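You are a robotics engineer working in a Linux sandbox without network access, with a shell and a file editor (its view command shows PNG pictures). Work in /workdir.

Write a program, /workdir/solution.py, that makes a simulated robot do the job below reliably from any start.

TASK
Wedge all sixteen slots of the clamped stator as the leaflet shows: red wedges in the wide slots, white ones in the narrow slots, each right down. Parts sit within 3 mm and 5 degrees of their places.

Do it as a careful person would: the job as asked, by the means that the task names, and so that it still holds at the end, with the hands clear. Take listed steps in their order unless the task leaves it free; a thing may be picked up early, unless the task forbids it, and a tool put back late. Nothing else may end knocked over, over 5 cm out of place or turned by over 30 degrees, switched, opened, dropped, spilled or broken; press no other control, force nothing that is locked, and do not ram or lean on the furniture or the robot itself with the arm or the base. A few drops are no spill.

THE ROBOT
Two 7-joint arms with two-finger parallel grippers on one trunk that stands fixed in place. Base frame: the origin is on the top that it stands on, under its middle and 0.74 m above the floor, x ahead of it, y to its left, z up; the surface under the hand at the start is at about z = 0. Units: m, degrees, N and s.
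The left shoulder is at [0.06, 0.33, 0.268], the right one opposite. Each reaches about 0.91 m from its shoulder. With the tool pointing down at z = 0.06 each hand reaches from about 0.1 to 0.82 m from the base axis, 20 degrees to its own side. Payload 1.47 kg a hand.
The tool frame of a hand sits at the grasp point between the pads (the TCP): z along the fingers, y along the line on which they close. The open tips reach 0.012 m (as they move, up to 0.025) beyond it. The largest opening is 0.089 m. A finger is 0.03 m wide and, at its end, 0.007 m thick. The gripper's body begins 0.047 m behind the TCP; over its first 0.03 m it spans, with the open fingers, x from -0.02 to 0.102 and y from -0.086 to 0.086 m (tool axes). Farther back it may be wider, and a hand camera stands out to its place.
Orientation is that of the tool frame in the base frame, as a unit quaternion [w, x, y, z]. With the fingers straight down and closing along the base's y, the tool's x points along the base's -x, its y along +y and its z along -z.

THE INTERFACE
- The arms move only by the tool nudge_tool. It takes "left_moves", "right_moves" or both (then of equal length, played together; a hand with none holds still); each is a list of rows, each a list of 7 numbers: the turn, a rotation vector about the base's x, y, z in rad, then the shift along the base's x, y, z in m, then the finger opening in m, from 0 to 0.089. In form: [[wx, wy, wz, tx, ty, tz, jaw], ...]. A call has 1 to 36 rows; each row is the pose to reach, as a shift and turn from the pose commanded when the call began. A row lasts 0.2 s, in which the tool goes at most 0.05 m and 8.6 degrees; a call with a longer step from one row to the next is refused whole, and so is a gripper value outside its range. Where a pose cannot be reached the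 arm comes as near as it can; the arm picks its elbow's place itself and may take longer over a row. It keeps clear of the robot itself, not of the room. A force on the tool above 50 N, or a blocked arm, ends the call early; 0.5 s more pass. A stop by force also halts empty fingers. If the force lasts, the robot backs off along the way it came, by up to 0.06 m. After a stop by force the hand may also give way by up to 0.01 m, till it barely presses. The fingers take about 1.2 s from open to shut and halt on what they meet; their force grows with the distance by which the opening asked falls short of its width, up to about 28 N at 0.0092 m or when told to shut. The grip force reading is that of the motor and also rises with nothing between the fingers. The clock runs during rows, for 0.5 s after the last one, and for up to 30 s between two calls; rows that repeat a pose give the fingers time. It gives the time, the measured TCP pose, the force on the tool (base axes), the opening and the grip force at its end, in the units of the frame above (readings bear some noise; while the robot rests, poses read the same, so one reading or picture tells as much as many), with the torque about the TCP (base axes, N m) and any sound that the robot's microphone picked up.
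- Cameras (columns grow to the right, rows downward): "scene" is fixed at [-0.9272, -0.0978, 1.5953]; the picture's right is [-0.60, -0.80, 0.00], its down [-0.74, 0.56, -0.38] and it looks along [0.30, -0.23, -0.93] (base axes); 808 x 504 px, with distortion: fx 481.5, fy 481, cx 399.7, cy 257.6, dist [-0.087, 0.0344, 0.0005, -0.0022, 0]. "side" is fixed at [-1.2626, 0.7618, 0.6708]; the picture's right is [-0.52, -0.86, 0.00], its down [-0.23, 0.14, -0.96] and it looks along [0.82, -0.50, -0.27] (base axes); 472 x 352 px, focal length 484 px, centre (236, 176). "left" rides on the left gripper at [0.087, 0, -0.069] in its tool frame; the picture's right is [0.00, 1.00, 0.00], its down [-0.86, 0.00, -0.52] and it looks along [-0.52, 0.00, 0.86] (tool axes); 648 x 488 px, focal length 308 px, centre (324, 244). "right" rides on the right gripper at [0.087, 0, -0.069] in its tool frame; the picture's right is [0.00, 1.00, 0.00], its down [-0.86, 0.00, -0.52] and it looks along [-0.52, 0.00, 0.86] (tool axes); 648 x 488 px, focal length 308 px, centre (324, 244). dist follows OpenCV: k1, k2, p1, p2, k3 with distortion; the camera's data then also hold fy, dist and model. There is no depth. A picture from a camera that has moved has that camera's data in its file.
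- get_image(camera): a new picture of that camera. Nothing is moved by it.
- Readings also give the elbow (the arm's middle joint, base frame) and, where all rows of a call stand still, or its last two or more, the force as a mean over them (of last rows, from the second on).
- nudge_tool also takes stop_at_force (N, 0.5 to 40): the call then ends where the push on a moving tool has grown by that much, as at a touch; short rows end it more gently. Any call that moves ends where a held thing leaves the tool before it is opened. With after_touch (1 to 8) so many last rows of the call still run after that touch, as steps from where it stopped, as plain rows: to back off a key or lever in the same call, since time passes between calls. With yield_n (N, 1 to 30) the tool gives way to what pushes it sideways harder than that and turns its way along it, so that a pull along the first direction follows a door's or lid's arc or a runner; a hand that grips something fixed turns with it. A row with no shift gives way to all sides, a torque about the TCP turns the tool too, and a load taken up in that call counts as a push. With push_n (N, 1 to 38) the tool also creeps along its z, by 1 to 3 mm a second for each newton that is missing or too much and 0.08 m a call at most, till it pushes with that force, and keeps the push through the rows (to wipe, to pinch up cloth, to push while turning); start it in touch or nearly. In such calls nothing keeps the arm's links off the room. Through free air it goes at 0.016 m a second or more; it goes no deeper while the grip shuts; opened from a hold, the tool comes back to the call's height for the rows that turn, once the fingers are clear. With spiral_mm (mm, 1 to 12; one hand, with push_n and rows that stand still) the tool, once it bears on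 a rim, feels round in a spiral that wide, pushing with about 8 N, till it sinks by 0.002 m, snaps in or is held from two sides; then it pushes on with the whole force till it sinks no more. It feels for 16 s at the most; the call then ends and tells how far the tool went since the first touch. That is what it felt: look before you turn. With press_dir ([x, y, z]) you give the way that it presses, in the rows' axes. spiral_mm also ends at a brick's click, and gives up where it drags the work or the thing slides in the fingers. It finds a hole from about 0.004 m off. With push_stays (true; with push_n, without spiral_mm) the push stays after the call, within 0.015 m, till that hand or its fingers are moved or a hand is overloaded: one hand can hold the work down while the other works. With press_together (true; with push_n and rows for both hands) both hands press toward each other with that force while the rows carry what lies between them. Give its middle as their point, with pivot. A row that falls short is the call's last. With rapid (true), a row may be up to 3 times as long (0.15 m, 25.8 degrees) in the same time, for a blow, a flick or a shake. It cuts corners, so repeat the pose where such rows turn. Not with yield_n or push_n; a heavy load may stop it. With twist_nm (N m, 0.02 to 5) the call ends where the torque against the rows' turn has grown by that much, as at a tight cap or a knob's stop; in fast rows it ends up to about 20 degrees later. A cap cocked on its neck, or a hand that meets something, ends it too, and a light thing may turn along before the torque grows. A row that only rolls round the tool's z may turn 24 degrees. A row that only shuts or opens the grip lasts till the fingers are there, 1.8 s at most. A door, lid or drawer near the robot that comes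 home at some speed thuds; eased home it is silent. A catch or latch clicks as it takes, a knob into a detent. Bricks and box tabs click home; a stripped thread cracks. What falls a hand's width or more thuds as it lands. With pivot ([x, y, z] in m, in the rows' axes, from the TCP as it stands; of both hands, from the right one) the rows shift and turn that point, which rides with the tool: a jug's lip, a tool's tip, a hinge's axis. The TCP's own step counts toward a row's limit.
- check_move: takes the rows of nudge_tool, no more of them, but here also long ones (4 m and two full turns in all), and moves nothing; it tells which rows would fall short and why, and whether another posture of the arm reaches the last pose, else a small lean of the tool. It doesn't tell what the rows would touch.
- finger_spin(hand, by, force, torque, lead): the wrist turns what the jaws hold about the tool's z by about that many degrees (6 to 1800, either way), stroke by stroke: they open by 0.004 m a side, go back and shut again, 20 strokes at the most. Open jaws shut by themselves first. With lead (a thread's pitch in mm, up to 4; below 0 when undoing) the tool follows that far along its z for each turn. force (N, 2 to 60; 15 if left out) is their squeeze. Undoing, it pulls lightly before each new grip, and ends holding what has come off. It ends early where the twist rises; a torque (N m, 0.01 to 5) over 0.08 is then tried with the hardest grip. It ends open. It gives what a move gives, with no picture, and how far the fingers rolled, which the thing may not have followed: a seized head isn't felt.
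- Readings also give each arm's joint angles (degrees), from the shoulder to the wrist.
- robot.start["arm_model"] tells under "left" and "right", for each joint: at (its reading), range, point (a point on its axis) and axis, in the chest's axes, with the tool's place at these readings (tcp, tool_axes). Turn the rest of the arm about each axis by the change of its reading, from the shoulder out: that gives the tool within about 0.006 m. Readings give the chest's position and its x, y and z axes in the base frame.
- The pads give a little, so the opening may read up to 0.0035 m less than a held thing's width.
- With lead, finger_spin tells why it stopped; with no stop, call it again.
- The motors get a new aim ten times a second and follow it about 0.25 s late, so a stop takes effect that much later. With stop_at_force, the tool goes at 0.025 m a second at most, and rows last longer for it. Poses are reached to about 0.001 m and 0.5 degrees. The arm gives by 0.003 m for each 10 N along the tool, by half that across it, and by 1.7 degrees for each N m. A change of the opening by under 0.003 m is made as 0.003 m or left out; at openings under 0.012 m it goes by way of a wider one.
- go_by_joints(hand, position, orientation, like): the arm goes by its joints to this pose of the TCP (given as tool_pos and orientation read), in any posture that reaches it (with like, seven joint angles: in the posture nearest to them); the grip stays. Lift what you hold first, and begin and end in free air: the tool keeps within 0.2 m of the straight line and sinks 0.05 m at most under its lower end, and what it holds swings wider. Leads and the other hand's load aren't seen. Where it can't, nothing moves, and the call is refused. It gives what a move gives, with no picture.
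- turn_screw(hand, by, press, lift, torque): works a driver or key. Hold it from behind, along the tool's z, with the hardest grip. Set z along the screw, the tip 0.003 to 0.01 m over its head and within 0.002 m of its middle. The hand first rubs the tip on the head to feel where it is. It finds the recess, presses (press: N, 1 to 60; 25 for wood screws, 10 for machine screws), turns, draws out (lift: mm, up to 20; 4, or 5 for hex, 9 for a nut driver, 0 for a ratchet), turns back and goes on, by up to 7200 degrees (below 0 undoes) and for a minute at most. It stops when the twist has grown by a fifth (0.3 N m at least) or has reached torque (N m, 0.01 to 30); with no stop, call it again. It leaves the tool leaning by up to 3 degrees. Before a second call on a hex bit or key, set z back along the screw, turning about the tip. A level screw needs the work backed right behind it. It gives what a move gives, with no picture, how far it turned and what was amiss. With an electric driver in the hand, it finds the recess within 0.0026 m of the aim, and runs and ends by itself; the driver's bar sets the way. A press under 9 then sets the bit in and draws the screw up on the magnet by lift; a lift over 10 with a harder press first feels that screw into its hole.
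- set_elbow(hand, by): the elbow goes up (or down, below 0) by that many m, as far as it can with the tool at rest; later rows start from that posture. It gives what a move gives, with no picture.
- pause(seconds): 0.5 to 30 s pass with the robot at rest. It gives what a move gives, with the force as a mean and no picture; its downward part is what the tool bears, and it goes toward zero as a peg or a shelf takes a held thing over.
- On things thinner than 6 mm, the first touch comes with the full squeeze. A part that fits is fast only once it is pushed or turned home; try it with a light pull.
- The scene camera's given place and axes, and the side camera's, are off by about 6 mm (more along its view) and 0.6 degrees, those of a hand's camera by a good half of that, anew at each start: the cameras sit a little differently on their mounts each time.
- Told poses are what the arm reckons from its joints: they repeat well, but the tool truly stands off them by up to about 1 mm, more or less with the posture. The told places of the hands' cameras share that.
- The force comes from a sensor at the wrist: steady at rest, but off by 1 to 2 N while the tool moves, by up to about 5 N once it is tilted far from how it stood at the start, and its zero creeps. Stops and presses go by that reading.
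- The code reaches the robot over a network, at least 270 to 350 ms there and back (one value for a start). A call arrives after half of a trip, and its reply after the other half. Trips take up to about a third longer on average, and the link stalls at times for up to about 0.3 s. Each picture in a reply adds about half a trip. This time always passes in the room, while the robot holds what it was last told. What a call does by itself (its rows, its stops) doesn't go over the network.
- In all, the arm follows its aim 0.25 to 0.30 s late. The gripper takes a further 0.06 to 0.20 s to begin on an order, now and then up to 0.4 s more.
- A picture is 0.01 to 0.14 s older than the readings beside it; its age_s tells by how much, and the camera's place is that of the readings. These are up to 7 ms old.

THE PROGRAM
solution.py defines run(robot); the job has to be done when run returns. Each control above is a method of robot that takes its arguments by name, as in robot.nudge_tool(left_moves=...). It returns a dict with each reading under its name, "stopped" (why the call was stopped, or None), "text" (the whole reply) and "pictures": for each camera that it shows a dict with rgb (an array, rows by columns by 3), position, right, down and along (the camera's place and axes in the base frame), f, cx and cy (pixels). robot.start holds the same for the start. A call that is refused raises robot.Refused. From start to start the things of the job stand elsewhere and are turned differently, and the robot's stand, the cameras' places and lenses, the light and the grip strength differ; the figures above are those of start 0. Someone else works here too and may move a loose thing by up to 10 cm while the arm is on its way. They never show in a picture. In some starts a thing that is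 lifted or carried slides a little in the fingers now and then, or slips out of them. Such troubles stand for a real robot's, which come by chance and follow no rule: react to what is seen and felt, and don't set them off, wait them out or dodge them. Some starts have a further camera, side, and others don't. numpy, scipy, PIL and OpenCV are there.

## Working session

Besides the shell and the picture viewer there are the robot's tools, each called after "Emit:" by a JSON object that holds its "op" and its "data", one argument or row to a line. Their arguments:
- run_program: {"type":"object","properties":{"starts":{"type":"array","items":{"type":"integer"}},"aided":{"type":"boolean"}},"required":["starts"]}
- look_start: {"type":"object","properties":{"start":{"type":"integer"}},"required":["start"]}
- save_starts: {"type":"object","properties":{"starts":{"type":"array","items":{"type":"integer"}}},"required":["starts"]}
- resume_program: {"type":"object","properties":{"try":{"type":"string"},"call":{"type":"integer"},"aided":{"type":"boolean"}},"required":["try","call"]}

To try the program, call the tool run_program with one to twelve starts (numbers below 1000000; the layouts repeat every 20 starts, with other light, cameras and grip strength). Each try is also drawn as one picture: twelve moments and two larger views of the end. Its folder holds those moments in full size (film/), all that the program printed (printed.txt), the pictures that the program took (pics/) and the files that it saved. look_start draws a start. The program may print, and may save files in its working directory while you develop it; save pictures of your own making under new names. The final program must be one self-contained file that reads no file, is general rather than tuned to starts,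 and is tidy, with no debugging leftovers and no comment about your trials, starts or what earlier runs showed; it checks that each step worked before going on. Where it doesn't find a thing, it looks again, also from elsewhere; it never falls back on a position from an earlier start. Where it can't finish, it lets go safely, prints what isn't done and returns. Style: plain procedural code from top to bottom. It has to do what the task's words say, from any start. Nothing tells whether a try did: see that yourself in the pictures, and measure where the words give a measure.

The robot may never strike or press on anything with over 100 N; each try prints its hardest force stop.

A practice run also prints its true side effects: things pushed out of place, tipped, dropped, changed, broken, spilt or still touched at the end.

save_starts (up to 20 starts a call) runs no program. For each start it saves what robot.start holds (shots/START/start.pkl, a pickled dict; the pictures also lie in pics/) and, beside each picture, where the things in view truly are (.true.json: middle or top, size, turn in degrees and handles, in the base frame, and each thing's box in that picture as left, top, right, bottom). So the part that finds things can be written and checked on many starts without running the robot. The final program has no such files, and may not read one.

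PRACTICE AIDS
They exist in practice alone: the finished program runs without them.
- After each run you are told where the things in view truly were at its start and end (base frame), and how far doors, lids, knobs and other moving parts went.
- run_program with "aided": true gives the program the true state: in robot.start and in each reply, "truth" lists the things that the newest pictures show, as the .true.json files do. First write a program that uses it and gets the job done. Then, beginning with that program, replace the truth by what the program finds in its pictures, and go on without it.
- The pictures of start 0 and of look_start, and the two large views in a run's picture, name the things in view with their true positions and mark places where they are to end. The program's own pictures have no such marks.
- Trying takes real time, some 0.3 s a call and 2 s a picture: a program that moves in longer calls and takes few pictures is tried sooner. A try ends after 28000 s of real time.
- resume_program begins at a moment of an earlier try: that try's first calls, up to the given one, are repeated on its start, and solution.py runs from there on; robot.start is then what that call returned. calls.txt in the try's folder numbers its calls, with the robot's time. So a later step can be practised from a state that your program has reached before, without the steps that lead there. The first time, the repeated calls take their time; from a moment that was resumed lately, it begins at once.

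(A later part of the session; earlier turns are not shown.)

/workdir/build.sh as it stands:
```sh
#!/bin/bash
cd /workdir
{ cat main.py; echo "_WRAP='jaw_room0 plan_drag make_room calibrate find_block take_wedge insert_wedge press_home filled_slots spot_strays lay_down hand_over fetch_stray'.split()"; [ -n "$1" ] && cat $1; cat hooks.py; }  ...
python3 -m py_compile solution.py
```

```bash
cd /workdir && sed -n 420,800p main.py
```

```text
        images.append((np.tanh(grey) * sample(view, 'free', grid), grid))
    best, start = -np.inf, None
    for yaw in yaws:
        kernel = np.zeros((161, 161), np.float32)
        for sign in (-1, 1):
            cells = place([0, 0, yaw], outline[:, :2] + sign * 0.0008 * outline[:, 3:5], 0.0)[:, :2] / pitch
            np.add.at(kernel, tuple(np.rint(cells + 80).astype(int).T), sign)
        for image, grid in images:
            score = cv2.matchTemplate(image, kernel, cv2.TM_CCORR)
            if score.max() > best:
                x, y, z = grid[80:, 80:][np.unravel_index(score.argmax(), score.shape)]
                best, start = score.max(), [x, y, yaw, z]
    return fit_outline(view, 'grey', outline, start, (0.002, 0.0014, 0.001, 0.0008), 0.15, [0, 1, 2, 3])


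def wide_slot_yaw(view, pose):
    """The stator's yaw, stepped by whole slots until the slots counted as wide are the wide ones."""
    beside = [[LIP + depth, sign * 0.0037] for depth in (0.001, 0.0015, 0.002) for sign in (-1, 1)]
    steel = np.array([sample(view, 'grey', place([*pose[:2], pose[2] + angle], beside, pose[3])).mean()
                      for angle in SLOT_ANGLES])
    wide = np.array(SLOT_COLOURS) == 'red'
    steps = min(range(-2, 2), key=lambda k: np.roll(steel, -k)[wide].mean())
    return pose[2] + steps * np.pi / 8


def survey(robot, arm, x, y):
    travel(robot, arm, np.array([x, y, SURVEY_Z]), (0, np.radians(30), 0), OPEN)
    return look(robot, arm)


def find_stator(robot, arms):
    """Look from above with both hands. Gives the stator's middle and notes where the leaflet stands."""
    for x, y in ((0.36, 0.0), (0.42, 0.04), (0.28, -0.04), (0.36, 0.12), (0.36, -0.12)):
        order = sorted(arms, key=lambda arm: -arm['side'] * (y - arms[0]['aim'][1] / 2 - arms[1]['aim'][1] / 2))
        views = [survey(robot, arm, x, y + 0.16 * arm['side']) for arm in order]
        middle = spot_winding(views)
        if middle is not None:
            arms[0]['leaflet'] = arms[1]['leaflet'] = spot_leaflet(views, middle)
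            return middle
    raise Trouble('the stator was not found')


def calibrate(robot, arm, middle):
    """Look at the stator from several sides; find its pose and how the camera sits on its mount."""
    sightings, yaws = [], np.radians(np.arange(-11.25, 11.25, 1.25))
    for yaw, pitch, ahead, z in ((0, 30, 0.035, 0.15), (0, 0, 0.02, 0.14), (65, 0, 0.02, 0.19),
                                 (90, 30, 0.035, 0.15), (135, 0, 0.02, 0.14), (90, 0, 0.02, 0.14)):
        yaw = arm['side'] * np.radians(yaw)
        travel(robot, arm, at(middle + ahead * heading(yaw), z), (yaw, np.radians(pitch), 0), OPEN, 0.14)
        view = look(robot, arm)
        pose, share, edges = match_teeth(view, middle, yaws)
        if not sightings and share > 0.4:
            yaws = [wide_slot_yaw(view, pose)]
            pose, share, edges = match_teeth(view, middle, yaws)
        if share > 0.55:
            sightings.append((view, pose, edges))
            middle, yaws = at(pose, 0.0), [pose[2]]
    if len(sightings) < 4:
        raise Trouble('the slots of the stator cannot be made out')

    def misses(values):
        stator, mount, bloom, wobbles = values[:4], values[4:10], values[10], values[11:].reshape(-1, 6)
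        parts = [(wobbles / np.repeat([0.00025, 0.002], 3)).ravel(), mount / np.repeat([0.0035, 0.006], 3),
                 [(stator[3] - FACE_Z) / 0.0004]]
        for (view, _, (outline, pixels, across)), wobble in zip(sightings, wobbles):
            points = place(stator, outline[:, :2] + bloom * outline[:, 3:5], stator[3])
            parts.append(((project(remount(view, mount + wobble), points) - pixels) * across).sum(1))
        return np.concatenate(parts)

    values = least_squares(misses, [*sightings[0][1], *np.zeros(7 + 6 * len(sightings))], x_scale='jac').x
    arm['stator'], arm['mount'] = values[:4], values[4:10]


def refit_stator(view, arm, filled):
    """The stator's pose as this view shows it, which takes out the arm's error in this posture."""
    stator, share, _ = fit_outline(view, 'grey', stator_outline(filled), arm['stator'],
                                   (0.0014, 0.001, 0.0008), 0.15, [0, 1])
    return stator if share > 0.3 else arm['stator']


def filled_slots(robot, arm):
    """Look down on the stator. Gives the slots whose mouths show a wedge of their colour."""
    yaw = arm['side'] * np.radians(45)
    travel(robot, arm, at(arm['stator'], 0.15) + 0.04 * heading(yaw), (yaw, np.radians(30), 0), OPEN)
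    view = look(robot, arm)
    stator = refit_stator(view, arm, range(16))
    teeth = place(stator, [0.0385 * heading(angle + np.pi / 16)[:2] for angle in SLOT_ANGLES], stator[3])
    filled = set()
    for slot, angle in enumerate(SLOT_ANGLES):
        layer, least = WEDGE_LAYER[SLOT_COLOURS[slot]], 0.45 if SLOT_COLOURS[slot] == 'red' else -1.0
        mouth = place([*stator[:2], stator[2] + angle], [[SLOT_RADIUS, y] for y in (-0.0015, 0, 0.0015)], stator[3])
        if sample(view, layer, mouth).mean() - np.median(sample(view, layer, teeth)) > least:
            filled.add(slot)
    return filled


# ---------------------------------------------------------------- the blocks

def block_outline(camera):
    """Points on the edges of the block that show from this place in its frame, as (x, y, z, normal)."""
    rows = []
    for axis in (0, 1):
        for sign in (-1, 1):
            out, along = sign * np.eye(2)[axis], np.eye(2)[1 - axis]
            for z in (BLOCK_Z, 0.0) if camera @ out > BLOCK_HALF[axis] + 0.02 else (BLOCK_Z,):
                for offset in np.arange(0.004 - BLOCK_HALF[1 - axis], BLOCK_HALF[1 - axis] - 0.003, 0.002):
                    rows.append([*(BLOCK_HALF * out + offset * along), z, *out])
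    return np.array(rows)


def fit_block(view, guess):
    """The block's pose (x, y, yaw) near a guess, or None if its outline is not there."""
    outline = block_outline(local(guess, view['pos']))
    steps = np.arange(-0.012, 0.0121, 0.001)
    shifts = np.stack([*np.meshgrid(steps, steps), np.zeros((25, 25))], -1).reshape(-1, 1, 3)
    best, start = -1.0, None
    for yaw in guess[2] + np.radians(np.arange(-9, 9.1, 1.5)):
        points = place([*guess[:2], yaw], outline[:, :2], outline[:, 2]) + shifts
        normals = place([0, 0, yaw], 0.0008 * outline[:, 3:5], 0.0)
        rise = sample(view, 'colour', points + normals) - sample(view, 'colour', points - normals)
        score = (np.tanh(np.linalg.norm(rise, axis=2) / 0.2) * sample(view, 'free', points)).sum(1)
        if score.max() > best:
            best, start = score.max(), [*(guess[:2] + shifts[score.argmax(), 0, :2]), yaw, 0.0]
    pose, share, _ = fit_outline(view, 'colour', outline, start, (0.002, 0.0015), 0.05, [0, 1, 2], 1.5)
    return pose[:3] if share > 0.6 else None


def standing_wedges(view, pose, colour):
    """For each pocket of the block, how plainly a wedge of this colour is seen in it (plain above 1)."""
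    wood = place(pose, [[x, y] for x in np.linspace(-0.028, 0.028, 9) for y in (-0.036, 0.0, 0.036)], BLOCK_Z)
    wood = wood[sample(view, 'free', wood) > 0.99]
    if len(wood) < 5:
        return np.zeros(len(POCKETS))
    shift = np.linspace(-0.0015, 0.0015, 5)
    bars = place(pose, POCKETS[:, None, None] + np.stack([0 * shift, shift], 1)[:, None] + np.zeros((8, 2)),
                 np.linspace(0.023, 0.034, 8))
    level = {layer: sample(view, layer, bars) - np.median(sample(view, layer, wood))
             for layer in ('copper', 'warm', 'blue')}
    if colour == 'red':
        likeness = level['copper'] / 0.2
    else:
        likeness = np.minimum(-level['warm'] / 0.12, 4 + level['blue'] / 0.1)
    return np.median(likeness * sample(view, 'free', bars), axis=2).max(1)


def spot_blocks(view, stator):
    """The poses of all wooden blocks of the right size in the view."""
    grid = ground([0.30, 0.0], 0.50, 0.0025, BLOCK_Z)
    free = sample(view, 'free', grid)
    warm = sample(view, 'warm', grid)
    wood = np.clip((warm - np.median(warm[free > 0.99]) - 0.06) / 0.1, 0, 1) * free
    wood[(np.abs(local(stator, grid)) < PLATE_HALF).all(-1)] = 0
    cells = ground([0, 0], 0.10, 0.0025, 0.0)
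    yaws, scores = np.radians(np.arange(0, 180, 4)), []
    for yaw in yaws:
        beyond = (np.abs(local([0, 0, yaw], cells)) - BLOCK_HALF).max(-1)
        inside, around = beyond < 0, (beyond > 0.002) & (beyond < 0.016)
        scores.append(correlate(wood, inside / inside.sum() - around / around.sum()))
    score, best_yaw = np.max(scores, axis=0), np.argmax(scores, axis=0)
    blocks = []
    while score.max() > 0.5:
        cell = np.unravel_index(score.argmax(), score.shape)
        pose = fit_block(view, np.array([*grid[cell][:2], yaws[best_yaw[cell]]]))
        if pose is not None:
            blocks.append(pose)
        score[np.linalg.norm(grid - grid[cell], axis=-1) < 0.06] = 0
    return blocks


def find_block(robot, arm):
    """Look from above for the arm's block, which stands across the stator from it, until two views agree.
    Notes its pose and the colour of its wedges."""
    stator, earlier = arm['stator'], []
    for ahead, aside in ((0.0, 0.10), (-0.04, 0.06), (0.04, 0.04), (-0.04, 0.16), (0.02, -0.02)):
        view = survey(robot, arm, stator[0] + ahead, stator[1] - aside * arm['side'])
        poses = [pose for pose in spot_blocks(view, stator) if (pose[1] - stator[1]) * arm['side'] < 0]
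        for pose in poses:
            shown = {colour: standing_wedges(view, pose, colour) for colour in WEDGE_WIDTH}
            colour = arm['colour'] or max(shown, key=lambda colour: shown[colour].mean())
            if shown[colour].max() > 1 and any(np.linalg.norm((pose - other)[:2]) < 0.008 for other in earlier):
                arm.update(block=pose, colour=colour, pockets=list(range(8)), failed=[])
                move(robot, arm, [*at(arm['aim'], CARRY_Z + 0.04), 0, 0, 0])
                return
        earlier += poses
    raise Trouble(f"the block for the {arm['name']} arm was not found")


# ---------------------------------------------------------------- fallen wedges

def relief(arms, points):
    """The height of the work and of the robot's feet at each point; low points may be under the stator's core."""
    x, y = np.moveaxis(np.abs(local(arms[0]['stator'], points)), -1, 0)
    radius, low = np.hypot(x, y), points[..., 2] < UNDERSIDE_Z
    height = np.select([radius < np.where(low, 0.040, BORE), radius < 0.045, radius < np.where(low, 0.054, 0.060),
                        (x < 0.011) & (y < 0.087), ~low & (radius < RIM + 0.001),
                        np.hypot(x - BOLT[0], y - BOLT[1]) < 0.0055, (x < PLATE_HALF[0]) & (y < PLATE_HALF[1])],
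                       [FLOOR_Z, FACE_Z, WINDING_Z, WINDING_Z, FACE_Z, BOLT_Z, PLATE_Z], 0.0)
    for arm in arms:
        flat = local(arm['block'], points)
        on_block = (np.abs(flat) < BLOCK_HALF).all(-1)
        standing = (np.abs(flat[on_block][:, None] - POCKETS[arm['pockets']]) < 0.007).all(-1).any(-1)
        height[on_block] = np.where(standing, WEDGE_LENGTH, BLOCK_Z)
    for foot, radius in ((arms[0]['shoulder'], 0.07), (arms[1]['shoulder'], 0.07), (np.zeros(3), 0.055)):
        height[np.linalg.norm(points[..., :2] - foot[:2], axis=-1) < radius] = PARK_Z
    return height


def agreed(views, arms, points, values):
    """The mean of the values from those views in which neither the fingers nor the work hide the points.
    One view alone counts for little."""
    seen = np.array([sample(view, 'free', points) > 0.99 for view in views])
    for view, clear in zip(views, seen):
        for level in (0.017, 0.031, 0.051, 0.069, 0.081):
            share = (level - points[..., 2:]) / (view['pos'][2] - points[..., 2:])
            clear &= (share[..., 0] < 0) | (relief(arms, points + share * (view['pos'] - points)) < level)
    return (values * seen).sum(0) / np.maximum(seen.sum(0) + 0.3, 2.3)


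def bar_points(bars, count):
    """Points along bars of a wedge's length. A bar is six numbers: its middle and its unit axis."""
    return bars[..., None, :3] + np.linspace(-0.5, 0.5, count)[:, None] * WEDGE_LENGTH * bars[..., None, 3:]


def edge_points(bar, half_width, count):
    """Points along both long edges of a bar."""
    across = half_width * heading(np.arctan2(bar[4], bar[3]) + np.pi / 2)
    return np.vstack([bar_points(bar, count) + sign * across for sign in (-1, 1)])


def settle(arms, bars):
    """The bars laid level if they nearly are, and let down until they rest on something."""
    bars = bars.copy()
    bars[np.abs(bars[:, 5]) < 0.22, 5] = 0
    bars[:, 3:] /= np.linalg.norm(bars[:, 3:], axis=1, keepdims=True)
    line = bar_points(bars, 35)[:, 1:-1]
    bars[:, 2] -= (line[..., 2] - relief(arms, line)).min(1) - WEDGE_THICKNESS / 2
    return bars


def likeness(views, arms, colour, bars):
    """How well each bar shows as a wedge of this colour along its whole length, up to 1."""
    line, half, ridges = bar_points(bars, 21), WEDGE_WIDTH[colour] / 2, []
    for view in views:
        side = np.cross(line - view['pos'], bars[:, None, 3:])
        side /= np.linalg.norm(side, axis=-1, keepdims=True)
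        level = [sample(view, WEDGE_LAYER[colour], line + offset * side)
                 for offset in (-half - 0.0015, -0.6 * half, 0, 0.6 * half, half + 0.0015)]
        ridges.append(np.tanh((np.mean(level[1:4], axis=0) - np.maximum(level[0], level[4])) / 0.5))
    ridge = agreed(views, arms, line, np.array(ridges))
    return ridge.mean(1) - 0.7 * ridge[:, 1:-1].std(1)


def rough_bars(views, arms, colour, near, half):
    """Bars through the places near a point where the views agree on something thin of this colour."""
    grid = np.stack([ground(near, half, 0.0025, z) for z in np.arange(0.0015, 0.135, 0.0025)], 2)
    marks = []
    for view in views:
        layer = view[WEDGE_LAYER[colour]]
        coded = np.uint8(np.clip(128 + 40 * (layer - np.median(layer)), 0, 255))
        view['mark'] = np.clip((coded - np.float32(cv2.medianBlur(coded, 41))) / 16, 0, 1) * view['free']
        marks.append(sample(view, 'mark', grid))
    marks = np.array(marks)
    likely = (grid[..., 2] > relief(arms, grid[:, :, :1]) - 0.001) & ((marks > 0.5).sum(0) >= 2)
    volume = np.zeros(likely.shape)
    volume[likely] = agreed(views, arms, grid[likely], marks[:, likely])
    cells = np.argwhere(volume > 0.55)
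    volume = np.pad(volume, 10)
    rises = np.arcsin(np.linspace(-0.1, 1, 400).clip(0))
    axes = np.array([np.cos(rise) * heading(2.4 * k) + np.sin(rise) * UP for k, rise in enumerate(rises)])
    runs = np.array([np.mean([volume[tuple((cells + 10 + np.rint(k * axis).astype(int)).T)]
                              for k in range(-10, 11, 2)], axis=0) for axis in axes])
    return np.hstack([grid[tuple(cells.T)], axes[runs.argmax(0)]])[runs.max(0) > 0.4]


def propped(arms, bar):
    """Whether a bar lies level, stands upright, or has something to lean on."""
    line = bar_points(bar, 13)
    around = line[line[:, 2] >= bar[2], None] + np.array([0.007 * heading(angle) for angle in range(6)])
    return not 0 < abs(bar[5]) < 0.98 or (relief(arms, around) > around[..., 2] - 0.005).any()


def spot_strays(views, arms, colour, near, half):
    """What may be loose wedges of this colour near a point, as pairs of likeness and bar. Level bars are favoured."""
    bars, found, random = rough_bars(views, arms, colour, near, half), [], np.random.default_rng(0)
    scores = likeness(views, arms, colour, settle(arms, bars))
    while len(bars) and len(found) < 6:
        best = bars[scores.argmax()]
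        others = np.linalg.norm(bars[:, :3] - best[:3], axis=1) > 0.025
        bars, scores = bars[others], scores[others]
        for spread in np.geomspace(0.003, 0.0003, 12):
            changes = spread * random.normal(size=(150, 6)) * [1, 1, 0, 30, 30, 30]
            levelled = (best + changes[:50]) * [1, 1, 1, 1, 1, 0]
            trials = settle(arms, np.vstack([best, best + changes, levelled]))
            fits = likeness(views, arms, colour, trials) - 0.06 * (trials[:, 5] != 0)
            best = trials[fits.argmax()]
        found.append((fits.max(), best))
    return [(score, bar) for score, bar in found if score > 0.3 and propped(arms, bar)]


def look_round(robot, arm, point):
    """Four views from around a point, or from as near to it as the hand has room to turn."""
    point = np.array([np.clip(point[0], 0.20, arm['stator'][0] + 0.07), point[1], CARRY_Z + 0.02])
    point = keep_off(keep_off(point, arm['other'], TURNING_ROOM), arm['shoulder'], OWN_ROOM)
    views = []
    for yaw in arm['side'] * np.radians([-10, 40, 90, 145]):
        travel(robot, arm, point, (yaw, 0, 0), OPEN)
        views.append(look(robot, arm))
    return views


def times_tried(tried, bar):
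    return sum(np.linalg.norm(bar[:3] - point) < 0.008 for point in tried)


def find_strays(robot, arms, colour, tried):
    """Look about the bench until a fallen wedge shows plainly. Gives pairs of likeness and bar,
    the most promising first; places tried in vain count for less."""
    arm = arms[0]
    stator, across = at(arm['stator'], 0.0), np.array([0, -0.13 * arm['side'], 0])
    views, found = [], []

    def promise(pair):
        return pair[0] - 0.1 * times_tried(tried, pair[1])

    for point in stator + [across, 0 * across, [0.07, 0, 0], -across, [-0.12, 0, 0], 1.8 * across]:
        views = views[-4:] + look_round(robot, arm, point)
        found = sorted(found + spot_strays(views, arms, colour, point, 0.2), key=promise, reverse=True)
        if found and promise(found[0]) > 0.6:
            break
    return found


def hand_pose(point, yaw, ahead=0.0, aside=0.0):
    """The flat pose (x, y, yaw) of a hand that stands so far ahead of a point and aside."""
    return np.array([*place([*point[:2], yaw], [ahead, aside], 0.0)[:2], yaw])


def lowest_tips(arms, pose, opening, margin):
    """How far down the fingertips of the upright hand can go at pose = (x, y, yaw) before it meets the work."""
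    rows = [(x * (wide + margin), sign * (opening / 2 + out + margin * (out > 0)), up)
            for wide, out, up in FINGER_SHAPE for x in np.linspace(-1, 1, 7) for sign in (-1, 1)]
    rows = np.vstack([rows, BODY_SHAPE])
    points = place(pose, rows[:, :2], PARK_Z)
    behind, aside = local(arms[0]['leaflet'], points).T
    leaflet = LEAFLET_SLOPE * behind * (np.abs(aside) < LEAFLET_HALF + 0.02)
    return (np.maximum(relief(arms, points), leaflet) - rows[:, 2]).max()


def handy_pose(arm, pose):
    """Whether the wrist can turn to pose = (x, y, yaw)."""
    return np.radians(35) < wrist_offset(arm, pose, pose[2]) < np.radians(300)


def by_its_end(pose, bar):
    """Whether the hand at this pose has a level wedge where the other hand can take it from."""
    return bar[5] == 0 and np.allclose(local(pose, bar), (END_GRIP, 0), atol=0.0005)


def plan_grasps(arms, bar, colour, ways):
    """Ways to take up a fallen wedge, the best first: the hand's pose, its opening and the height of its tips."""
    along, outline = np.arctan2(bar[4], bar[3]), edge_points(bar, WEDGE_WIDTH[colour] / 2, 53)
    grasps = []
    for margin in (0.004, 0.002):
        for twist, ahead in ways:
            for yaw in sorted(along + np.radians([twist, twist + 180]),
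                              key=lambda yaw: abs(wrist_offset(arms[0], bar, yaw) - 2.2)):
                x, y = local([*bar[:2], yaw], outline).T
                held = np.abs(x - ahead) < 0.015
                if held.sum() < 8:
                    continue
                pose = hand_pose(bar, yaw, ahead, (y[held].min() + y[held].max()) / 2)
                opening = max(np.ptp(y[held]) + 2 * margin + 0.002, 0.012)
                top, lowest = outline[held, 2].max(), lowest_tips(arms, pose, opening, margin)
                if top > lowest + 0.001 + 0.003 * abs(bar[5]) and handy_pose(arms[0], pose):
                    grasps.append((pose, opening, max(top - 0.013, lowest - 0.005)))
    return sorted(grasps, key=lambda grasp: not by_its_end(grasp[0], bar))


def covered(arms, bar, colour):
    """Whether some of a fallen wedge lies under the stator's core, where it would catch when lifted."""
    edges = edge_points(bar, WEDGE_WIDTH[colour] / 2, 13)
```

```bash
cd /workdir && sed -n 800,1170p main.py
```

```text
    edges = edge_points(bar, WEDGE_WIDTH[colour] / 2, 13)
    radius = np.linalg.norm(local(arms[0]['stator'], edges), axis=1)
    return ((edges[:, 2] < UNDERSIDE_Z) & (radius > BORE - 0.001) & (radius < RIM + 0.001)).any()


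def jaw_room(arms, bar, colour):
    """Whether a fallen wedge lies open, how many straight grasps there are for it, and how many others."""
    return [not covered(arms, bar, colour)] + [len(plan_grasps(arms, bar, colour, ways)) for ways in (STRAIGHT, ASKEW)]


def reachable(arms, presses, shift):
    """Those presses, each a hand's pose and a height, that the shut fingertips get down to after a shift."""
    return [(pose, top) for pose, top in presses
            if handy_pose(arms[0], pose + shift) and lowest_tips(arms, pose + shift, SHUT, 0.001) < top]


def plan_presses(arms, bar, colour):
    """Where the shut fingertips can be set on a fallen wedge: along its middle, or else just on an edge."""
    middle, edges = bar_points(bar, 13)[1:-1], edge_points(bar, WEDGE_WIDTH[colour] / 2, 13)
    for points, aheads in ((middle, (0, -0.009, 0.009)), (edges, (-0.009, 0.009)), (edges, (-0.0125, 0.0125))):
        points = sorted(points, key=lambda point: np.linalg.norm(point - bar[:3]))
        presses = reachable(arms, [(hand_pose(point, yaw, ahead), point[2]) for point in points
                                   for ahead in aheads for yaw in np.radians(range(0, 360, 10))], 0.0)
        if presses:
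            break
    return presses


def plan_drag(arms, bar, colour):
    """How to draw a fallen wedge to where the jaws have most room for it: the hand's pose, the height of the
    wedge under it, and the shift. None if the fingertips cannot get it to a better place."""
    presses, most, best = plan_presses(arms, bar, colour), jaw_room(arms, bar, colour), None
    for way in np.radians(range(0, 360, 30)):
        clear = presses
        for size in (0.005, 0.01, 0.02, 0.03, 0.04, 0.05):
            shift = size * heading(way)
            moved = settle(arms, np.array([[*(bar[:3] + shift), *bar[3:]]]))[0]
            clear = reachable(arms, clear, shift)
            if moved[2] > bar[2] + 0.001 or not clear:
                break
            room = jaw_room(arms, moved, colour)
            if room > most:
                most, best = room, (*clear[0], shift)
    return best


def drag(robot, arm, pose, top, shift):
    """Press the shut fingertips lightly on something at the height top, and draw it along."""
    travel(robot, arm, at(pose, CARRY_Z), (wrist_yaw(arm, pose, pose[2]), 0, 0), SHUT)
    move(robot, arm, at(pose, top + FINGER_REACH - 0.004), step=0.005, touch=3.0)
    if arm['pos'][2] < top + FINGER_REACH + 0.008:
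        move(robot, arm, arm['pos'] - 0.0012 * UP)
        move(robot, arm, arm['aim'] + shift + 0.002 * shift / np.linalg.norm(shift), step=0.003, touch=6.0)
    move(robot, arm, at(arm['aim'], CARRY_Z))


def make_room(robot, arms, owner, bar):
    """Draw a fallen wedge out of a tight place; failing that, draw its empty block a little away from it.
    Tells whether there was such a thing to try."""
    plan = plan_drag(arms, bar, owner['colour'])
    beside_block = (np.abs(local(owner['block'], bar)) < BLOCK_HALF + 0.03).all()
    if plan is None and beside_block and not owner['pockets'] and not owner['eased']:
        away = at(owner['block'] - owner['stator'][:3], 0.0)
        shift, owner['eased'] = 0.025 * away / np.linalg.norm(away), True
        plan = hand_pose(owner['block'], np.arctan2(-away[1], -away[0])), BLOCK_Z, shift
        owner['block'] = owner['block'] + shift
    if plan is not None:
        drag(robot, arms[0], *plan)
    return plan is not None


def lay_down(robot, arms):
    """Lay the held wedge on a level place with room around it, and tip it over if it stands."""
    arm, best = arms[0], -np.inf
    disc = np.array([radius * heading(angle) for radius in (0.01, 0.022, 0.033) for angle in np.arange(0, 6.3, 0.3)])
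    spots = [at(arm['stator'], 0.0) + radius * heading(angle)
             for radius in (0.14, 0.16, 0.18) for angle in np.radians(range(90, 271, 15))]
    for spot in [at(arm['block'], 0.0)] + spots:
        level = relief(arms, spot + disc)
        room = min(np.linalg.norm(spot - arm['other']) - BASE_ROOM, np.linalg.norm(spot) - BASE_ROOM,
                   np.linalg.norm(spot - arm['shoulder']) - OWN_ROOM + 0.06, 0.06)
        for yaw in arm['side'] * np.radians([60, 30, 90, 0, 120]):
            trial = hand_pose(spot, yaw, *-np.array(arm['offset']))
            tips = [lowest_tips(arms, hand, 0.05, 0.004) for hand in (trial, hand_pose(spot, yaw, -END_GRIP))]
            score = room - 3 * (max(level.max(), *tips) - level.min())
            if score > best and handy_pose(arm, trial):
                best, pose, floor = score, trial, level.min()
    travel(robot, arm, at(pose, CARRY_Z), (pose[2], 0, 0))
    if holding(arm):
        move(robot, arm, at(pose, floor + FINGER_REACH - 0.004), step=0.005, touch=2.5)
    freed = arm['aim'] + 0.009 * UP
    move(robot, arm, min(arm['width'] + 0.012, OPEN), freed)
    move(robot, arm, freed + 0.025 * heading(pose[2] + np.pi / 2), step=0.005, touch=3.0)
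    move(robot, arm, at(arm['aim'], CARRY_Z))


def hand_over(robot, giver, taker):
    """Pass on a wedge that is held level by one end, so that the other hand has it lengthwise by its faces."""
    for height, pitch in ((CARRY_Z + 0.02, 0), (MEETING[2], 0), (MEETING[2], -60)):
        travel(robot, giver, at(MEETING, height), np.radians([0, pitch, 0]))
        if not holding(giver):
            return
    unpark(robot, taker)
    by_faces = giver['width'] < WEDGE_THICKNESS + 0.0015
    angles = np.radians([0, 30, 0]) if by_faces else taker['side'] * np.radians([90, 0, 30])
    outward, fingers = -giver['rot'][:, 0], giver['rot'][:, 2]
    grasp = (giver['pos'] + (FINGER_REACH - (0.003 if by_faces else 0.001)) * fingers
             + (END_GRIP - WEDGE_LENGTH / 2 + GRASP_Z) * outward)
    before = grasp + 0.05 * outward
    if not (move(robot, taker, AJAR, [*before, *angles], rest=2) or move(robot, taker, grasp, step=0.004, touch=3.0)):
        move(robot, taker, SHUT, rest=2)
    if holding(taker):
        taker['hang'], taker['pocket'], taker['offset'] = GRASP_Z, None, (0, 0)
        move(robot, giver, AJAR, giver['aim'] - 0.03 * fingers, step=0.008)
    move(robot, taker, before, step=0.01)
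    for arm in (giver, taker):
        move(robot, arm, [*(arm['aim'] + [0, 0.16 * arm['side'], 0]), 0, 0, 0])


def pick_up(robot, arm, pose, opening, tips):
    """Shut the jaws on a fallen wedge and lift it, unless it is caught on something."""
    travel(robot, arm, at(pose, CARRY_Z), (wrist_yaw(arm, pose, pose[2]), 0, 0), opening)
    move(robot, arm, at(pose, tips + finger_reach(opening)), step=0.005, touch=3.0)
    if arm['pos'][2] < tips + finger_reach(opening) + 0.011:
        move(robot, arm, SHUT, rest=2)
    if move(robot, arm, arm['aim'] + 0.02 * UP, step=0.004, touch=8.0):
        move(robot, arm, opening)
    move(robot, arm, at(arm['aim'], CARRY_Z), step=0.015)


def aptness(arms, bar, colour):
    """How well the first arm is placed for a fallen wedge: by its reach, then by whether it can take it by its end."""
    span = np.linalg.norm(at(bar, 0.0) - arms[0]['shoulder'])
    return min(span - OWN_ROOM, 0.65 - span, 0), bool(plan_grasps(arms, bar, colour, STRAIGHT[:1]))


def fetch_stray(robot, arms, owner, bar, tried):
    """Take up a fallen wedge, or make room to. If it is caught by its end, pass it to the other hand."""
    colour, tries = owner['colour'], times_tried(tried, bar)
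    tried.append(bar[:3])
    take_over(robot, arms, max(arms, arms[::-1], key=lambda order: aptness(order, bar, colour))[0])
    arm = arms[0]
    found = spot_strays(look_round(robot, arm, bar), arms, colour, bar, 0.04)
    if not found:
        return
    bar = max(found, key=lambda pair: pair[0])[1]
    straight = plan_grasps(arms, bar, colour, STRAIGHT)
    grasps = straight + plan_grasps(arms, bar, colour, ASKEW)
    easy = len(straight) > 2 and not covered(arms, bar, colour)
    cramped = not grasps or (tries == 2 if easy else tries % 2 == 0)
    if (cramped and make_room(robot, arms, owner, bar)) or not grasps:
        return
    pose, opening, tips = grasps[tries * (tries - 1) % len(grasps)]
    arm['hang'], arm['offset'] = None, local(pose, bar)
    pick_up(robot, arm, pose, opening, tips)
    if holding(arm):
        tried.pop()
        if by_its_end(pose, bar) and arm['width'] < WEDGE_WIDTH[colour] + 0.002:
            hand_over(robot, *arms)


# ---------------------------------------------------------------- the job

def grasp_yaw(arm, point, yaw):
    """A yaw along this line that keeps the hand's camera off the other arm's base."""
    yaw = handy_yaw(arm, yaw)
    if np.linalg.norm(at(point, 0.0) - 0.09 * heading(yaw) - arm['other']) > 0.12:
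        return yaw
    return wrist_yaw(arm, point, yaw + np.pi)


def base_room(arm, block, shift=0.0):
    """How far each pocket is from the other arm's base."""
    return np.linalg.norm(place(block, POCKETS, 0.0) + shift - arm['other'], axis=1)


def roomy_shift(arm, block):
    """The small shift of the block that best frees its wedges from the other arm's base."""
    rim = place(block, block_outline(np.zeros(2))[:, :2], 0.0)
    shifts = [size * heading(way) for size in (0.0, 0.01, 0.02, 0.03, 0.04)
              for way in arm['side'] * np.radians(np.arange(10, 100, 10))]
    shifts = [shift for shift in shifts if not shift.any()
              or (np.abs(local(arm['stator'], rim + shift)) > PLATE_HALF + 0.004).any(1).all()]
    return max(shifts, key=lambda shift: min(base_room(arm, block, shift)[arm['pockets']].min(), BASE_ROOM + 0.01)
               - 0.1 * np.linalg.norm(shift))


def take_wedge(robot, arm):
    """Draw a wedge out of the arm's block, held by its faces near the top. The hand may come up empty."""
    pocket = max(arm['pockets'], key=base_room(arm, arm['block']).item)
    peek = place(arm['block'], POCKETS[pocket], PEEK_Z)
    yaw = grasp_yaw(arm, peek, arm['block'][2])
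    travel(robot, arm, peek, (yaw, 0, 0), AJAR)
    block = fit_block(look(robot, arm), arm['block'])
    if block is None:
        find_block(robot, arm)
        return
    yaw, arm['block'] = yaw + block[2] - arm['block'][2], block
    grasp = place(block, POCKETS[pocket], GRASP_Z)
    stopped = move(robot, arm, [*at(grasp, GRASP_Z + 0.022), yaw], grasp, step=0.005, touch=5.0)
    if not stopped:
        move(robot, arm, SHUT, rest=2)
    if not holding(arm):
        move(robot, arm, at(arm['aim'], PEEK_Z))
        arm['failed'].append(pocket)
        if arm['failed'].count(pocket) > (2 if stopped else 1):
            arm['pockets'].remove(pocket)
        if stopped:
            raise Trouble('the hand does not get down to the wedge')
    elif base_room(arm, block)[arm['pockets']].min() < BASE_ROOM and not arm['shifted']:
        move(robot, arm, grasp + roomy_shift(arm, block), step=0.004, touch=6.0)
        arm['block'], arm['shifted'] = block + at(arm['aim'] - grasp, 0.0), True
        move(robot, arm, AJAR)
    else:
        arm['hang'], arm['pocket'], arm['offset'] = arm['pos'][2], pocket, (0, 0)
        move(robot, arm, at(grasp, GRASP_Z + 0.03), step=0.008)


def slot_pose(arm, stator, slot):
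    """Where the slot's mouth is, the way outward there, and the tool's angles for it."""
    angle = stator[2] + SLOT_ANGLES[slot]
    mouth = at(stator, stator[3]) + SLOT_RADIUS * heading(angle)
    return mouth, heading(angle), (handy_yaw(arm, angle + np.pi / 2), 0, 0)


def insert_wedge(robot, arm, slot, filled):
    """Lead the held wedge into the slot and let it slide down. Tells whether it went in."""
    mouth, out, angles = slot_pose(arm, arm['stator'], slot)
    touching = mouth[2] + arm['hang']
    travel(robot, arm, at(mouth, touching + 0.014), angles)
    if not holding(arm):
        return False
    mouth, out, angles = slot_pose(arm, refit_stator(look(robot, arm), arm, filled), slot)
    above, deep = touching + 0.005, max(touching - 0.020, WINDING_Z + FINGER_REACH + 0.002)
    for radial, sideways in SEARCH:
        aim = mouth + 0.001 * (radial * out + sideways * np.cross(UP, out))
        move(robot, arm, at(aim, above), at(aim, deep), step=0.003, touch=5.0)
        if holding(arm) and deep + 0.004 < arm['pos'][2] < touching - 0.005:
            move(robot, arm, at(aim, deep), step=0.003, touch=12.0)
        if not holding(arm):
            return False
        if arm['pos'][2] < deep + 0.008:
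            move(robot, arm, 0.013, at(arm['aim'], touching + 0.004), step=0.008)
            return True
        above = max(above, arm['pos'][2] + 0.005)
        move(robot, arm, at(arm['aim'], above))
    arm['hang'] = None
    return False


def press_home(robot, arm, slot):
    """Feel with the shut fingertips whether the wedge is right down, and push it if it is not. Tells whether it is."""
    mouth, out, _ = slot_pose(arm, arm['stator'], slot)
    home = mouth[2] - FACE_Z + FLOOR_Z + WEDGE_LENGTH + FINGER_REACH
    above = mouth - 0.0038 * out
    move(robot, arm, SHUT, at(above, arm['aim'][2]), at(above, home - 0.004), step=0.005, touch=5.0)
    if arm['pos'][2] > home + 0.0015:
        move(robot, arm, at(above, home - 0.004), step=0.004, touch=15.0)
    return arm['pos'][2] < home + 0.003


def square_up(robot, arm, slot):
    """Nudge a wedge's top outward with the side of the shut fingers, so that it stands square in its slot."""
    mouth, out, _ = slot_pose(arm, arm['stator'], slot)
    before = mouth - 0.021 * out + (FINGER_REACH + 0.004) * UP
    travel(robot, arm, before, (handy_yaw(arm, np.arctan2(out[1], out[0])), 0, 0), SHUT, 0.12)
    move(robot, arm, before + 0.008 * out, step=0.001, touch=3.0)
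    move(robot, arm, before)


def trace_wedge(robot, arms, owner, doubtful, filled, tried):
    """Go after a wedge that is missing. If none lies about, it may have dropped into one of the doubtful
    slots, which look filled: feel those."""
    found = find_strays(robot, arms, owner['colour'], tried)
    if doubtful and all(score < 0.45 for score, _ in found):
        for slot in doubtful:
            mouth, _, angles = slot_pose(arms[0], arms[0]['stator'], slot)
            travel(robot, arms[0], at(mouth, CARRY_Z), angles)
            if press_home(robot, arms[0], slot):
                filled.add(slot)
    elif found:
        fetch_stray(robot, arms, owner, found[0][1], tried)


def wedge_slots(robot, arms, owner, filled):
    """Wedge the slots of the colour in this arm's block, step by step, as what is held, seen and felt calls for."""
    slots = {slot for slot in range(16) if SLOT_COLOURS[slot] == owner['colour']}
    searches, troubles, afresh = 0, 0, False
    seen, squared, aimed, tried = set(), set(), [], []
    for _ in range(150):
        try:
            arm = next((arm for arm in arms if holding(arm)), owner)
            take_over(robot, arms, arm, afresh)
            afresh, empty = False, sorted(slots - filled)
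            if holding(arm) and arm['hang'] and empty:
                slot = min(empty, key=lambda slot: aimed.count(slot) + (slot in seen))
                aimed.append(slot)
                if insert_wedge(robot, arm, slot, filled):
                    arm['pockets'] = [pocket for pocket in arm['pockets'] if pocket != arm['pocket']]
                    searches = 0 if arm['pocket'] is None else searches
                    if press_home(robot, arm, slot):
                        filled.add(slot)
            elif holding(arm):
                lay_down(robot, arms)
            elif empty and owner['pockets'] and (len(empty) <= len(owner['pockets']) or searches >= 4):
                take_wedge(robot, arm)
            elif not empty and slots != squared:
                slot = min(slots - squared)
                squared.add(slot)
                square_up(robot, arm, slot)
            else:
                seen = slots & filled_slots(robot, arm)
                filled -= slots - seen
                squared &= seen
                if slots <= filled or searches >= 16:
                    return
                if len(slots - filled) > len(owner['pockets']):
                    searches += 1
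                    trace_wedge(robot, arms, owner, seen - filled, filled, tried)
        except (Trouble, robot.Refused) as trouble:
            print('Trouble:', trouble)
            troubles, afresh = troubles + 1, True
            if troubles > 10:
                return


def get_ready(robot, arms):
    """Find the stator, and let each arm measure it and find its block."""
    for arm in arms:
        unpark(robot, arm)
    middle = find_stator(robot, arms)
    unpark(robot, arms[0])
    calibrate(robot, arms[1], middle)
    find_block(robot, arms[1])
    park(robot, arms[1])
    calibrate(robot, arms[0], middle)
    find_block(robot, arms[0])
    if arms[0]['colour'] == arms[1]['colour']:
        raise Trouble('the red wedges cannot be told from the white ones')


def finish(robot, arms):
    """Lay down whatever is still held, and take the hands clear."""
    for arm in list(arms):
        if holding(arm):
            take_over(robot, arms, arm, True)
            lay_down(robot, arms)
    for arm in arms:
        park(robot, arm)


def run(robot):
    arms, filled = [new_arm(robot, 'right', -1), new_arm(robot, 'left', 1)], set()
    try:
        get_ready(robot, arms)
        for owner in sorted(arms, key=lambda arm: arm['colour'] != 'red'):
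            wedge_slots(robot, arms, owner, filled)
    except (Trouble, robot.Refused) as trouble:
        print('Stopped:', trouble)
    try:
        finish(robot, arms)
    except (Trouble, robot.Refused) as trouble:
        print('The hands could not be taken clear:', trouble)
    for colour in ('red', 'white'):
        left = sum(SLOT_COLOURS[slot] == colour for slot in set(range(16)) - filled)
        print(f'Not done: {left} of the {colour} wedges.' if left else f'All eight {colour} wedges are in and down.')
```

```bash
cd /workdir && ./build.sh x14.py && cat dg && cat dg2 && cat hooks.py
```

```text
#!/bin/bash
grep -E "DROP|PRINT|truth|plan|pick_up<|drag<|lay_down ->|hand_over ->|left the tool|out of reach|passed|Traceback" runs/$1/log.txt | grep -v look_round | grep -vE "travel<(pick|drag)" | sed -E "s/\('(wide|narr)', \[[0-9., -]*0\.(052|1[01][0-9]?)\], [-0-9.]*, ([0-9]|17[0-9]|180)\),? ?//g" | grep -v 'truth \[\]' | sed -E 's/head pan, tilt: \[[^]]*\]//; s/<fetch_stray//; s/stopped in row [0-9]+ \([a-z]+ hand\): the force on the tool changed by as much as was asked.*/TOUCH/; s/ \[-?[0-9]+(, -?[0-9]+){6}\]//; s/stopped in row [0-9]+ \([a-z]+ hand\): the held thing left.*/SLIP/; s/array|np.float64//g; s/([0-9]\.[0-9]{4})[0-9]+/\1/g; s/ F \[[^]]*\]//; s/ nudge//; s/pick_up<pick_up/pick/; s/<make_room//; s/ +/ /g' | awk '/truth/{if($0==l)next; l=$0} {print}' | cut -c1-${2:-130}
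#!/bin/bash
./dg $1 400 | grep -vE "^[0-9]+ [0-9.]+ [lr] (drag|pick)" | sed -E "s/\('(wide|narr)', /(/g; s/, 90\)/)/g; s/\b0\././g; s/offset.*//; s/, /,/g" | uniq -c | sed 's/^ *1 //; s/^ *//' | cut -c1-${2:-120}


# ---- practice hooks
import pickle as _pk, traceback as _tb, sys as _sys
np.set_printoptions(precision=4, suppress=True, linewidth=200)
_L = {'n': 0, 'k': 0, 'truth': None, 'f': None}
def _log(*a):
    with open('log.txt', 'a') as f:
        print(*a, file=f)
class _R:
    def __init__(s, r):
        s.r, s.start, s.Refused = r, r.start, r.Refused
    def __getattr__(s, name):
        def call(**kw):
            rep = getattr(s.r, name)(**kw)
            _L['n'] += 1
            fr = _sys._getframe(1); st = []
            while fr and len(st) < 4:
                st.append(fr.f_code.co_name); fr = fr.f_back
            who = '<'.join(n for n in st if n not in ('move', 'look', '_look', 'w', 'run', '_run'))
            if name == 'get_image':
                _L['pic'] = rep['pictures'][kw['camera']]; _L['truth'] = rep.get('truth')
                _log(_L['n'], 'image', kw['camera'], who)
            else:
                h = kw.get('hand') or ('left' if 'left_moves' in kw else 'right')
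                extra = [l for l in rep['text'].split('\n') if not l.startswith(('clock', 'left_', 'right_', 'chest', 'left joints', 'right joints', 'head pan'))]
                if name == 'check_move':
                    _log(_L['n'], name, who, rep['text'][:300]); return rep
                _L['truth'] = rep.get('truth') or _L['truth']
                _log(_L['n'], rep.get('clock'), name[:5], h[0], who, rep.get(h + '_tool_pos'), 'F', rep.get(h + '_ft_force'), 'w', rep.get(h + '_width'), [int(a) for a in rep.get(h + '_joint angles', [])], (rep['stopped'] or '')[:160], ' '.join(extra)[:400] if not rep['stopped'] else '')
            return rep
        return call
_print0 = print
def print(*a, **k):
    _print0(*a, **k)
    if 'file' not in k: _log('PRINT', *a)
_look0 = look
def look(robot, arm):
    v = _look0(robot, arm)
    _pk.dump((_L['pic'], dict(arm, pockets=list(arm['pockets'])), _L['truth'], _sys._getframe(1).f_code.co_name), open(f"v{_L['n']:04d}.pkl", 'wb'))
    if _L['truth']:
        odd = [(t['name'][:4], t['centre'], t['yaw'], t['tilt']) for t in _L['truth'] if t['name'].endswith('wedge') and not (t['tilt'] <= 7 and (abs(t['centre'][2] - 0.026) < 0.001 or abs(t['centre'][2] - 0.052) < 0.0015))]
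        if odd: _log('      truth', odd)
    return v
def _wrap(name):
    f = globals()[name]
    def w(*a, **k):
        r = f(*a, **k)
        if name == 'fit_outline': _log('      fit', a[1], r[0] * [1000, 1000, 57.3, 1000], round(r[1], 2))
        elif name == 'calibrate': _log('      calibrated', a[1]['stator'] * [1000, 1000, 57.3, 1000], a[1]['mount'] * [1000, 1000, 1000, 57.3, 57.3, 57.3])
        elif name == 'plan_grasps': _log('       plan', len(r), r[:1], 'offset', [local(g[0], a[1]) for g in r[:1]])
        elif name == 'spot_strays': _log('       spot', [(round(float(x), 2), np.round(b, 3).tolist()) for x, b in sorted(r, key=lambda p: -p[0])[:4]])
        elif name == 'find_block': _log('       block', a[1]['block'], a[1]['colour'])
        else: _log('      ', name, '->', r)
        return r
    globals()[name] = w
for _n in _WRAP:
    if _n in globals(): _wrap(_n)
_pu0 = pick_up
def pick_up(robot, arm, pose, opening, tips):
    _log('       plan', pose, round(opening, 4), round(tips, 4), 'offset', arm['offset'])
    _pu0(robot, arm, pose, opening, tips)
_run0 = run
def run(robot):
    r = _R(robot)
    try:
        (_TEST if '_TEST' in globals() else _run0)(r)
    except Exception:
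        _log(_tb.format_exc()); raise
    finally:
        if _L['truth']: _pk.dump(_L['truth'], open('truth.pkl', 'wb'))
```

Emit:
{"op": "run_program", "data": {
  "starts": [60,63,64,65],
  "aided": true
}}

```text
start 60: the program ran to its end; ended at 4048 s after 1493 calls; force stops 0; side effects: none; picture: runs/037_start60/film.png
truly, at the start (base frame, m): wide wedge middle [0.261, 0.148, 0.026], turned -94.0 degrees; narrow wedge middle [0.274, -0.242, 0.026], turned -112.0 degrees; wide wedge middle [0.297, 0.145, 0.026], turned -94.0 degrees; wide wedge middle [0.295, 0.107, 0.026], turned -94.0 degrees; narrow wedge middle [0.308, -0.255, 0.026], turned -112.0 degrees; narrow wedge middle [0.294, -0.291, 0.026], turned -112.0 degrees; stator leaflet middle [0.541, -0.116, 0.133], turned -86.0 degrees; narrow wedge block middle [0.251, -0.253, 0.009], turned -112.0 degrees; wide wedge block middle [0.242, 0.13, 0.009], turned -94.0 degrees; spinner nut middle [0.252, 0.222, 0.012], turned -90.0 degrees; fan impeller middle [0.352, 0.315, 0.011], turned -90.0 degrees; small thumb nut middle [0.195, 0.237, 0.007], turned -90.0 degrees; drive collar middle [0.248, 0.28, 0.005], turned -90.0 degrees; small thumb nut middle [0.195, 0.285, 0.007], turned -90.0 degrees; motor rotor middle [0.225, 0.355, 0.065], turned -90.0 degrees; rotor block middle [0.225, 0.355, 0.013], turned -90.0 degrees
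truly, at the end (base frame, m): wide wedge middle [0.283, -0.053, 0.052], turned -11.0 degrees; wide wedge middle [0.312, -0.097, 0.052], turned -101.0 degrees; narrow wedge middle [0.254, -0.121, 0.052], turned 146.0 degrees; narrow wedge middle [0.306, -0.111, 0.052], turned 56.0 degrees; wide wedge middle [0.268, -0.126, 0.052], turned 169.0 degrees; wide wedge middle [0.282, -0.126, 0.052], turned 11.0 degrees; narrow wedge middle [0.296, -0.121, 0.052], turned 34.0 degrees; narrow wedge middle [0.244, -0.11, 0.052], turned -56.0 degrees; wide wedge middle [0.239, -0.097, 0.052], turned -79.0 degrees; wide wedge middle [0.238, -0.083, 0.052], turned -101.0 degrees; narrow wedge middle [0.254, -0.059, 0.052], turned -146.0 degrees; narrow wedge middle [0.244, -0.069, 0.052], turned -124.0 degrees; wide wedge middle [0.268, -0.054, 0.052], turned 11.0 degrees; wide wedge middle [0.312, -0.083, 0.052], turned -79.0 degrees; narrow wedge middle [0.306, -0.069, 0.052], turned -56.0 degrees; narrow wedge middle [0.296, -0.059, 0.052], turned 146.0 degrees
All eight red wedges are in and down.
All eight white wedges are in and down.

start 63: the program ran to its end; ended at 4938 s after 1859 calls; force stops 0; side effects: none; picture: runs/037_start63/film.png
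truly, at the start (base frame, m): wide wedge middle [0.266, 0.124, 0.026], turned -89.0 degrees; wide wedge middle [0.267, 0.086, 0.026], turned -89.0 degrees; narrow wedge middle [0.277, -0.199, 0.026], turned -109.0 degrees; wide wedge middle [0.302, 0.125, 0.026], turned -89.0 degrees; wide wedge middle [0.303, 0.087, 0.026], turned -89.0 degrees; narrow wedge middle [0.311, -0.211, 0.026], turned -109.0 degrees; stator leaflet middle [0.572, -0.011, 0.133], turned -82.0 degrees; wide wedge block middle [0.248, 0.104, 0.009], turned -89.0 degrees; spinner nut middle [0.302, 0.272, 0.012], turned -90.0 degrees; narrow wedge block middle [0.253, -0.211, 0.009], turned -109.0 degrees; small thumb nut middle [0.245, 0.287, 0.007], turned -90.0 degrees; drive collar middle [0.298, 0.33, 0.005], turned -90.0 degrees; fan impeller middle [0.402, 0.365, 0.011], turned -90.0 degrees; small thumb nut middle [0.245, 0.335, 0.007], turned -90.0 degrees; motor rotor middle [0.275, 0.405, 0.065], turned -90.0 degrees; rotor block middle [0.275, 0.405, 0.013], turned -90.0 degrees
truly, at the end (base frame, m): wide wedge middle [0.332, -0.003, 0.052], turned -11.0 degrees; wide wedge middle [0.361, -0.047, 0.052], turned -101.0 degrees; narrow wedge middle [0.304, -0.071, 0.052], turned -34.0 degrees; narrow wedge middle [0.356, -0.061, 0.052], turned 57.0 degrees; wide wedge middle [0.318, -0.076, 0.052], turned -11.0 degrees; wide wedge middle [0.289, -0.047, 0.052], turned -79.0 degrees; narrow wedge middle [0.294, -0.019, 0.052], turned -125.0 degrees; narrow wedge middle [0.294, -0.061, 0.052], turned 122.0 degrees; wide wedge middle [0.333, -0.077, 0.052], turned -169.0 degrees; wide wedge middle [0.318, -0.003, 0.052], turned 11.0 degrees; narrow wedge middle [0.311,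 -0.108, 0.043], turned 0.0 degrees; narrow wedge middle [0.346, -0.009, 0.052], turned -34.0 degrees; wide wedge middle [0.289, -0.033, 0.052], turned -101.0 degrees; wide wedge middle [0.361, -0.032, 0.052], turned -79.0 degrees; narrow wedge middle [0.356, -0.019, 0.052], turned -56.0 degrees; narrow wedge middle [0.304, -0.009, 0.052], turned -146.0 degrees
All eight red wedges are in and down.
Not done: 1 of the white wedges.

start 64: the program ran to its end; ended at 2719 s after 997 calls; force stops 0; side effects: none; picture: runs/037_start64/film.png
truly, at the start (base frame, m): wide wedge middle [0.265, 0.254, 0.026], turned -117.0 degrees; stator leaflet middle [0.444, 0.109, 0.133], turned -103.0 degrees; narrow wedge block middle [0.18, -0.142, 0.009], turned -117.0 degrees; fan impeller middle [0.302, 0.465, 0.011], turned -90.0 degrees; wide wedge block middle [0.208, 0.262, 0.009], turned -117.0 degrees; spinner nut middle [0.202, 0.372, 0.012], turned -90.0 degrees; drive collar middle [0.198, 0.43, 0.005], turned -90.0 degrees; fan motor leaflet middle [0.483, 0.63, 0.133], turned -90.0 degrees; small thumb nut middle [0.145, 0.387, 0.007], turned -90.0 degrees
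truly, at the end (base frame, m): wide wedge middle [0.261, 0.053, 0.052], turned -101.0 degrees; wide wedge middle [0.232, 0.097, 0.052], turned -11.0 degrees; narrow wedge middle [0.194, 0.081, 0.052], turned -124.0 degrees; narrow wedge middle [0.204, 0.029, 0.052], turned -34.0 degrees; wide wedge middle [0.218, 0.024, 0.052], turned 169.0 degrees; wide wedge middle [0.232, 0.024, 0.052], turned 11.0 degrees; narrow wedge middle [0.194, 0.039, 0.052], turned -56.0 degrees; narrow wedge middle [0.246, 0.091, 0.052], turned 146.0 degrees; wide wedge middle [0.188, 0.067, 0.052], turned -101.0 degrees; wide wedge middle [0.189, 0.053, 0.052], turned -78.0 degrees; narrow wedge middle [0.204, 0.091, 0.052], turned -146.0 degrees; narrow wedge middle [0.256, 0.04, 0.052], turned -124.0 degrees; wide wedge middle [0.261, 0.068, 0.052], turned -79.0 degrees; wide wedge middle [0.218, 0.096, 0.052], turned -169.0 degrees; narrow wedge middle [0.256, 0.081, 0.052], turned -56.0 degrees; narrow wedge middle [0.246, 0.029, 0.052], turned 34.0 degrees
All eight red wedges are in and down.
All eight white wedges are in and down.

start 65: the program ran to its end; ended at 3785 s after 1405 calls; force stops 0; side effects: none; picture: runs/037_start65/film.png
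truly, at the start (base frame, m): narrow wedge middle [0.331, -0.162, 0.026], turned -86.0 degrees; narrow wedge middle [0.333, -0.2, 0.026], turned -86.0 degrees; narrow wedge middle [0.366, -0.159, 0.026], turned -86.0 degrees; narrow wedge middle [0.369, -0.197, 0.026], turned -86.0 degrees; wide wedge middle [0.218, 0.212, 0.026], turned -79.0 degrees; wide wedge middle [0.226, 0.174, 0.026], turned -79.0 degrees; narrow wedge middle [0.402, -0.157, 0.026], turned -86.0 degrees; narrow wedge middle [0.405, -0.195, 0.026], turned -86.0 degrees; wide wedge middle [0.254, 0.219, 0.026], turned -79.0 degrees; narrow wedge middle [0.438, -0.154, 0.026], turned -86.0 degrees; narrow wedge middle [0.441, -0.192, 0.026], turned -86.0 degrees; narrow wedge block middle [0.386, -0.177, 0.009], turned -86.0 degrees; stator leaflet middle [0.597, -0.039, 0.133], turned -85.0 degrees; wide wedge block middle [0.204, 0.19, 0.009], turned -79.0 degrees; spinner nut middle [0.302, 0.322, 0.012], turned -90.0 degrees; small thumb nut middle [0.245, 0.337, 0.007], turned -90.0 degrees
truly, at the end (base frame, m): wide wedge middle [0.332, 0.047, 0.052], turned 169.0 degrees; wide wedge middle [0.361, 0.003, 0.052], turned 79.0 degrees; narrow wedge middle [0.304, -0.021, 0.052], turned 146.0 degrees; narrow wedge middle [0.346, 0.041, 0.052], turned -34.0 degrees; wide wedge middle [0.318, -0.026, 0.052], turned 169.0 degrees; wide wedge middle [0.289, 0.003, 0.052], turned -79.0 degrees; narrow wedge middle [0.356, -0.011, 0.052], turned 56.0 degrees; narrow wedge middle [0.346, -0.021, 0.052], turned -146.0 degrees; wide wedge middle [0.332, -0.026, 0.052], turned 11.0 degrees; wide wedge middle [0.318, 0.046, 0.052], turned 11.0 degrees; narrow wedge middle [0.294, 0.031,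 0.052], turned -124.0 degrees; narrow wedge middle [0.294, -0.01, 0.052], turned -56.0 degrees; wide wedge middle [0.289, 0.017, 0.052], turned -101.0 degrees; wide wedge middle [0.361, 0.017, 0.052], turned -79.0 degrees; narrow wedge middle [0.356, 0.031, 0.052], turned -56.0 degrees; narrow wedge middle [0.304, 0.041, 0.052], turned -146.0 degrees
Trouble: the right arm was stopped on its way (out of reach)
All eight red wedges are in and down.
All eight white wedges are in and down.
```

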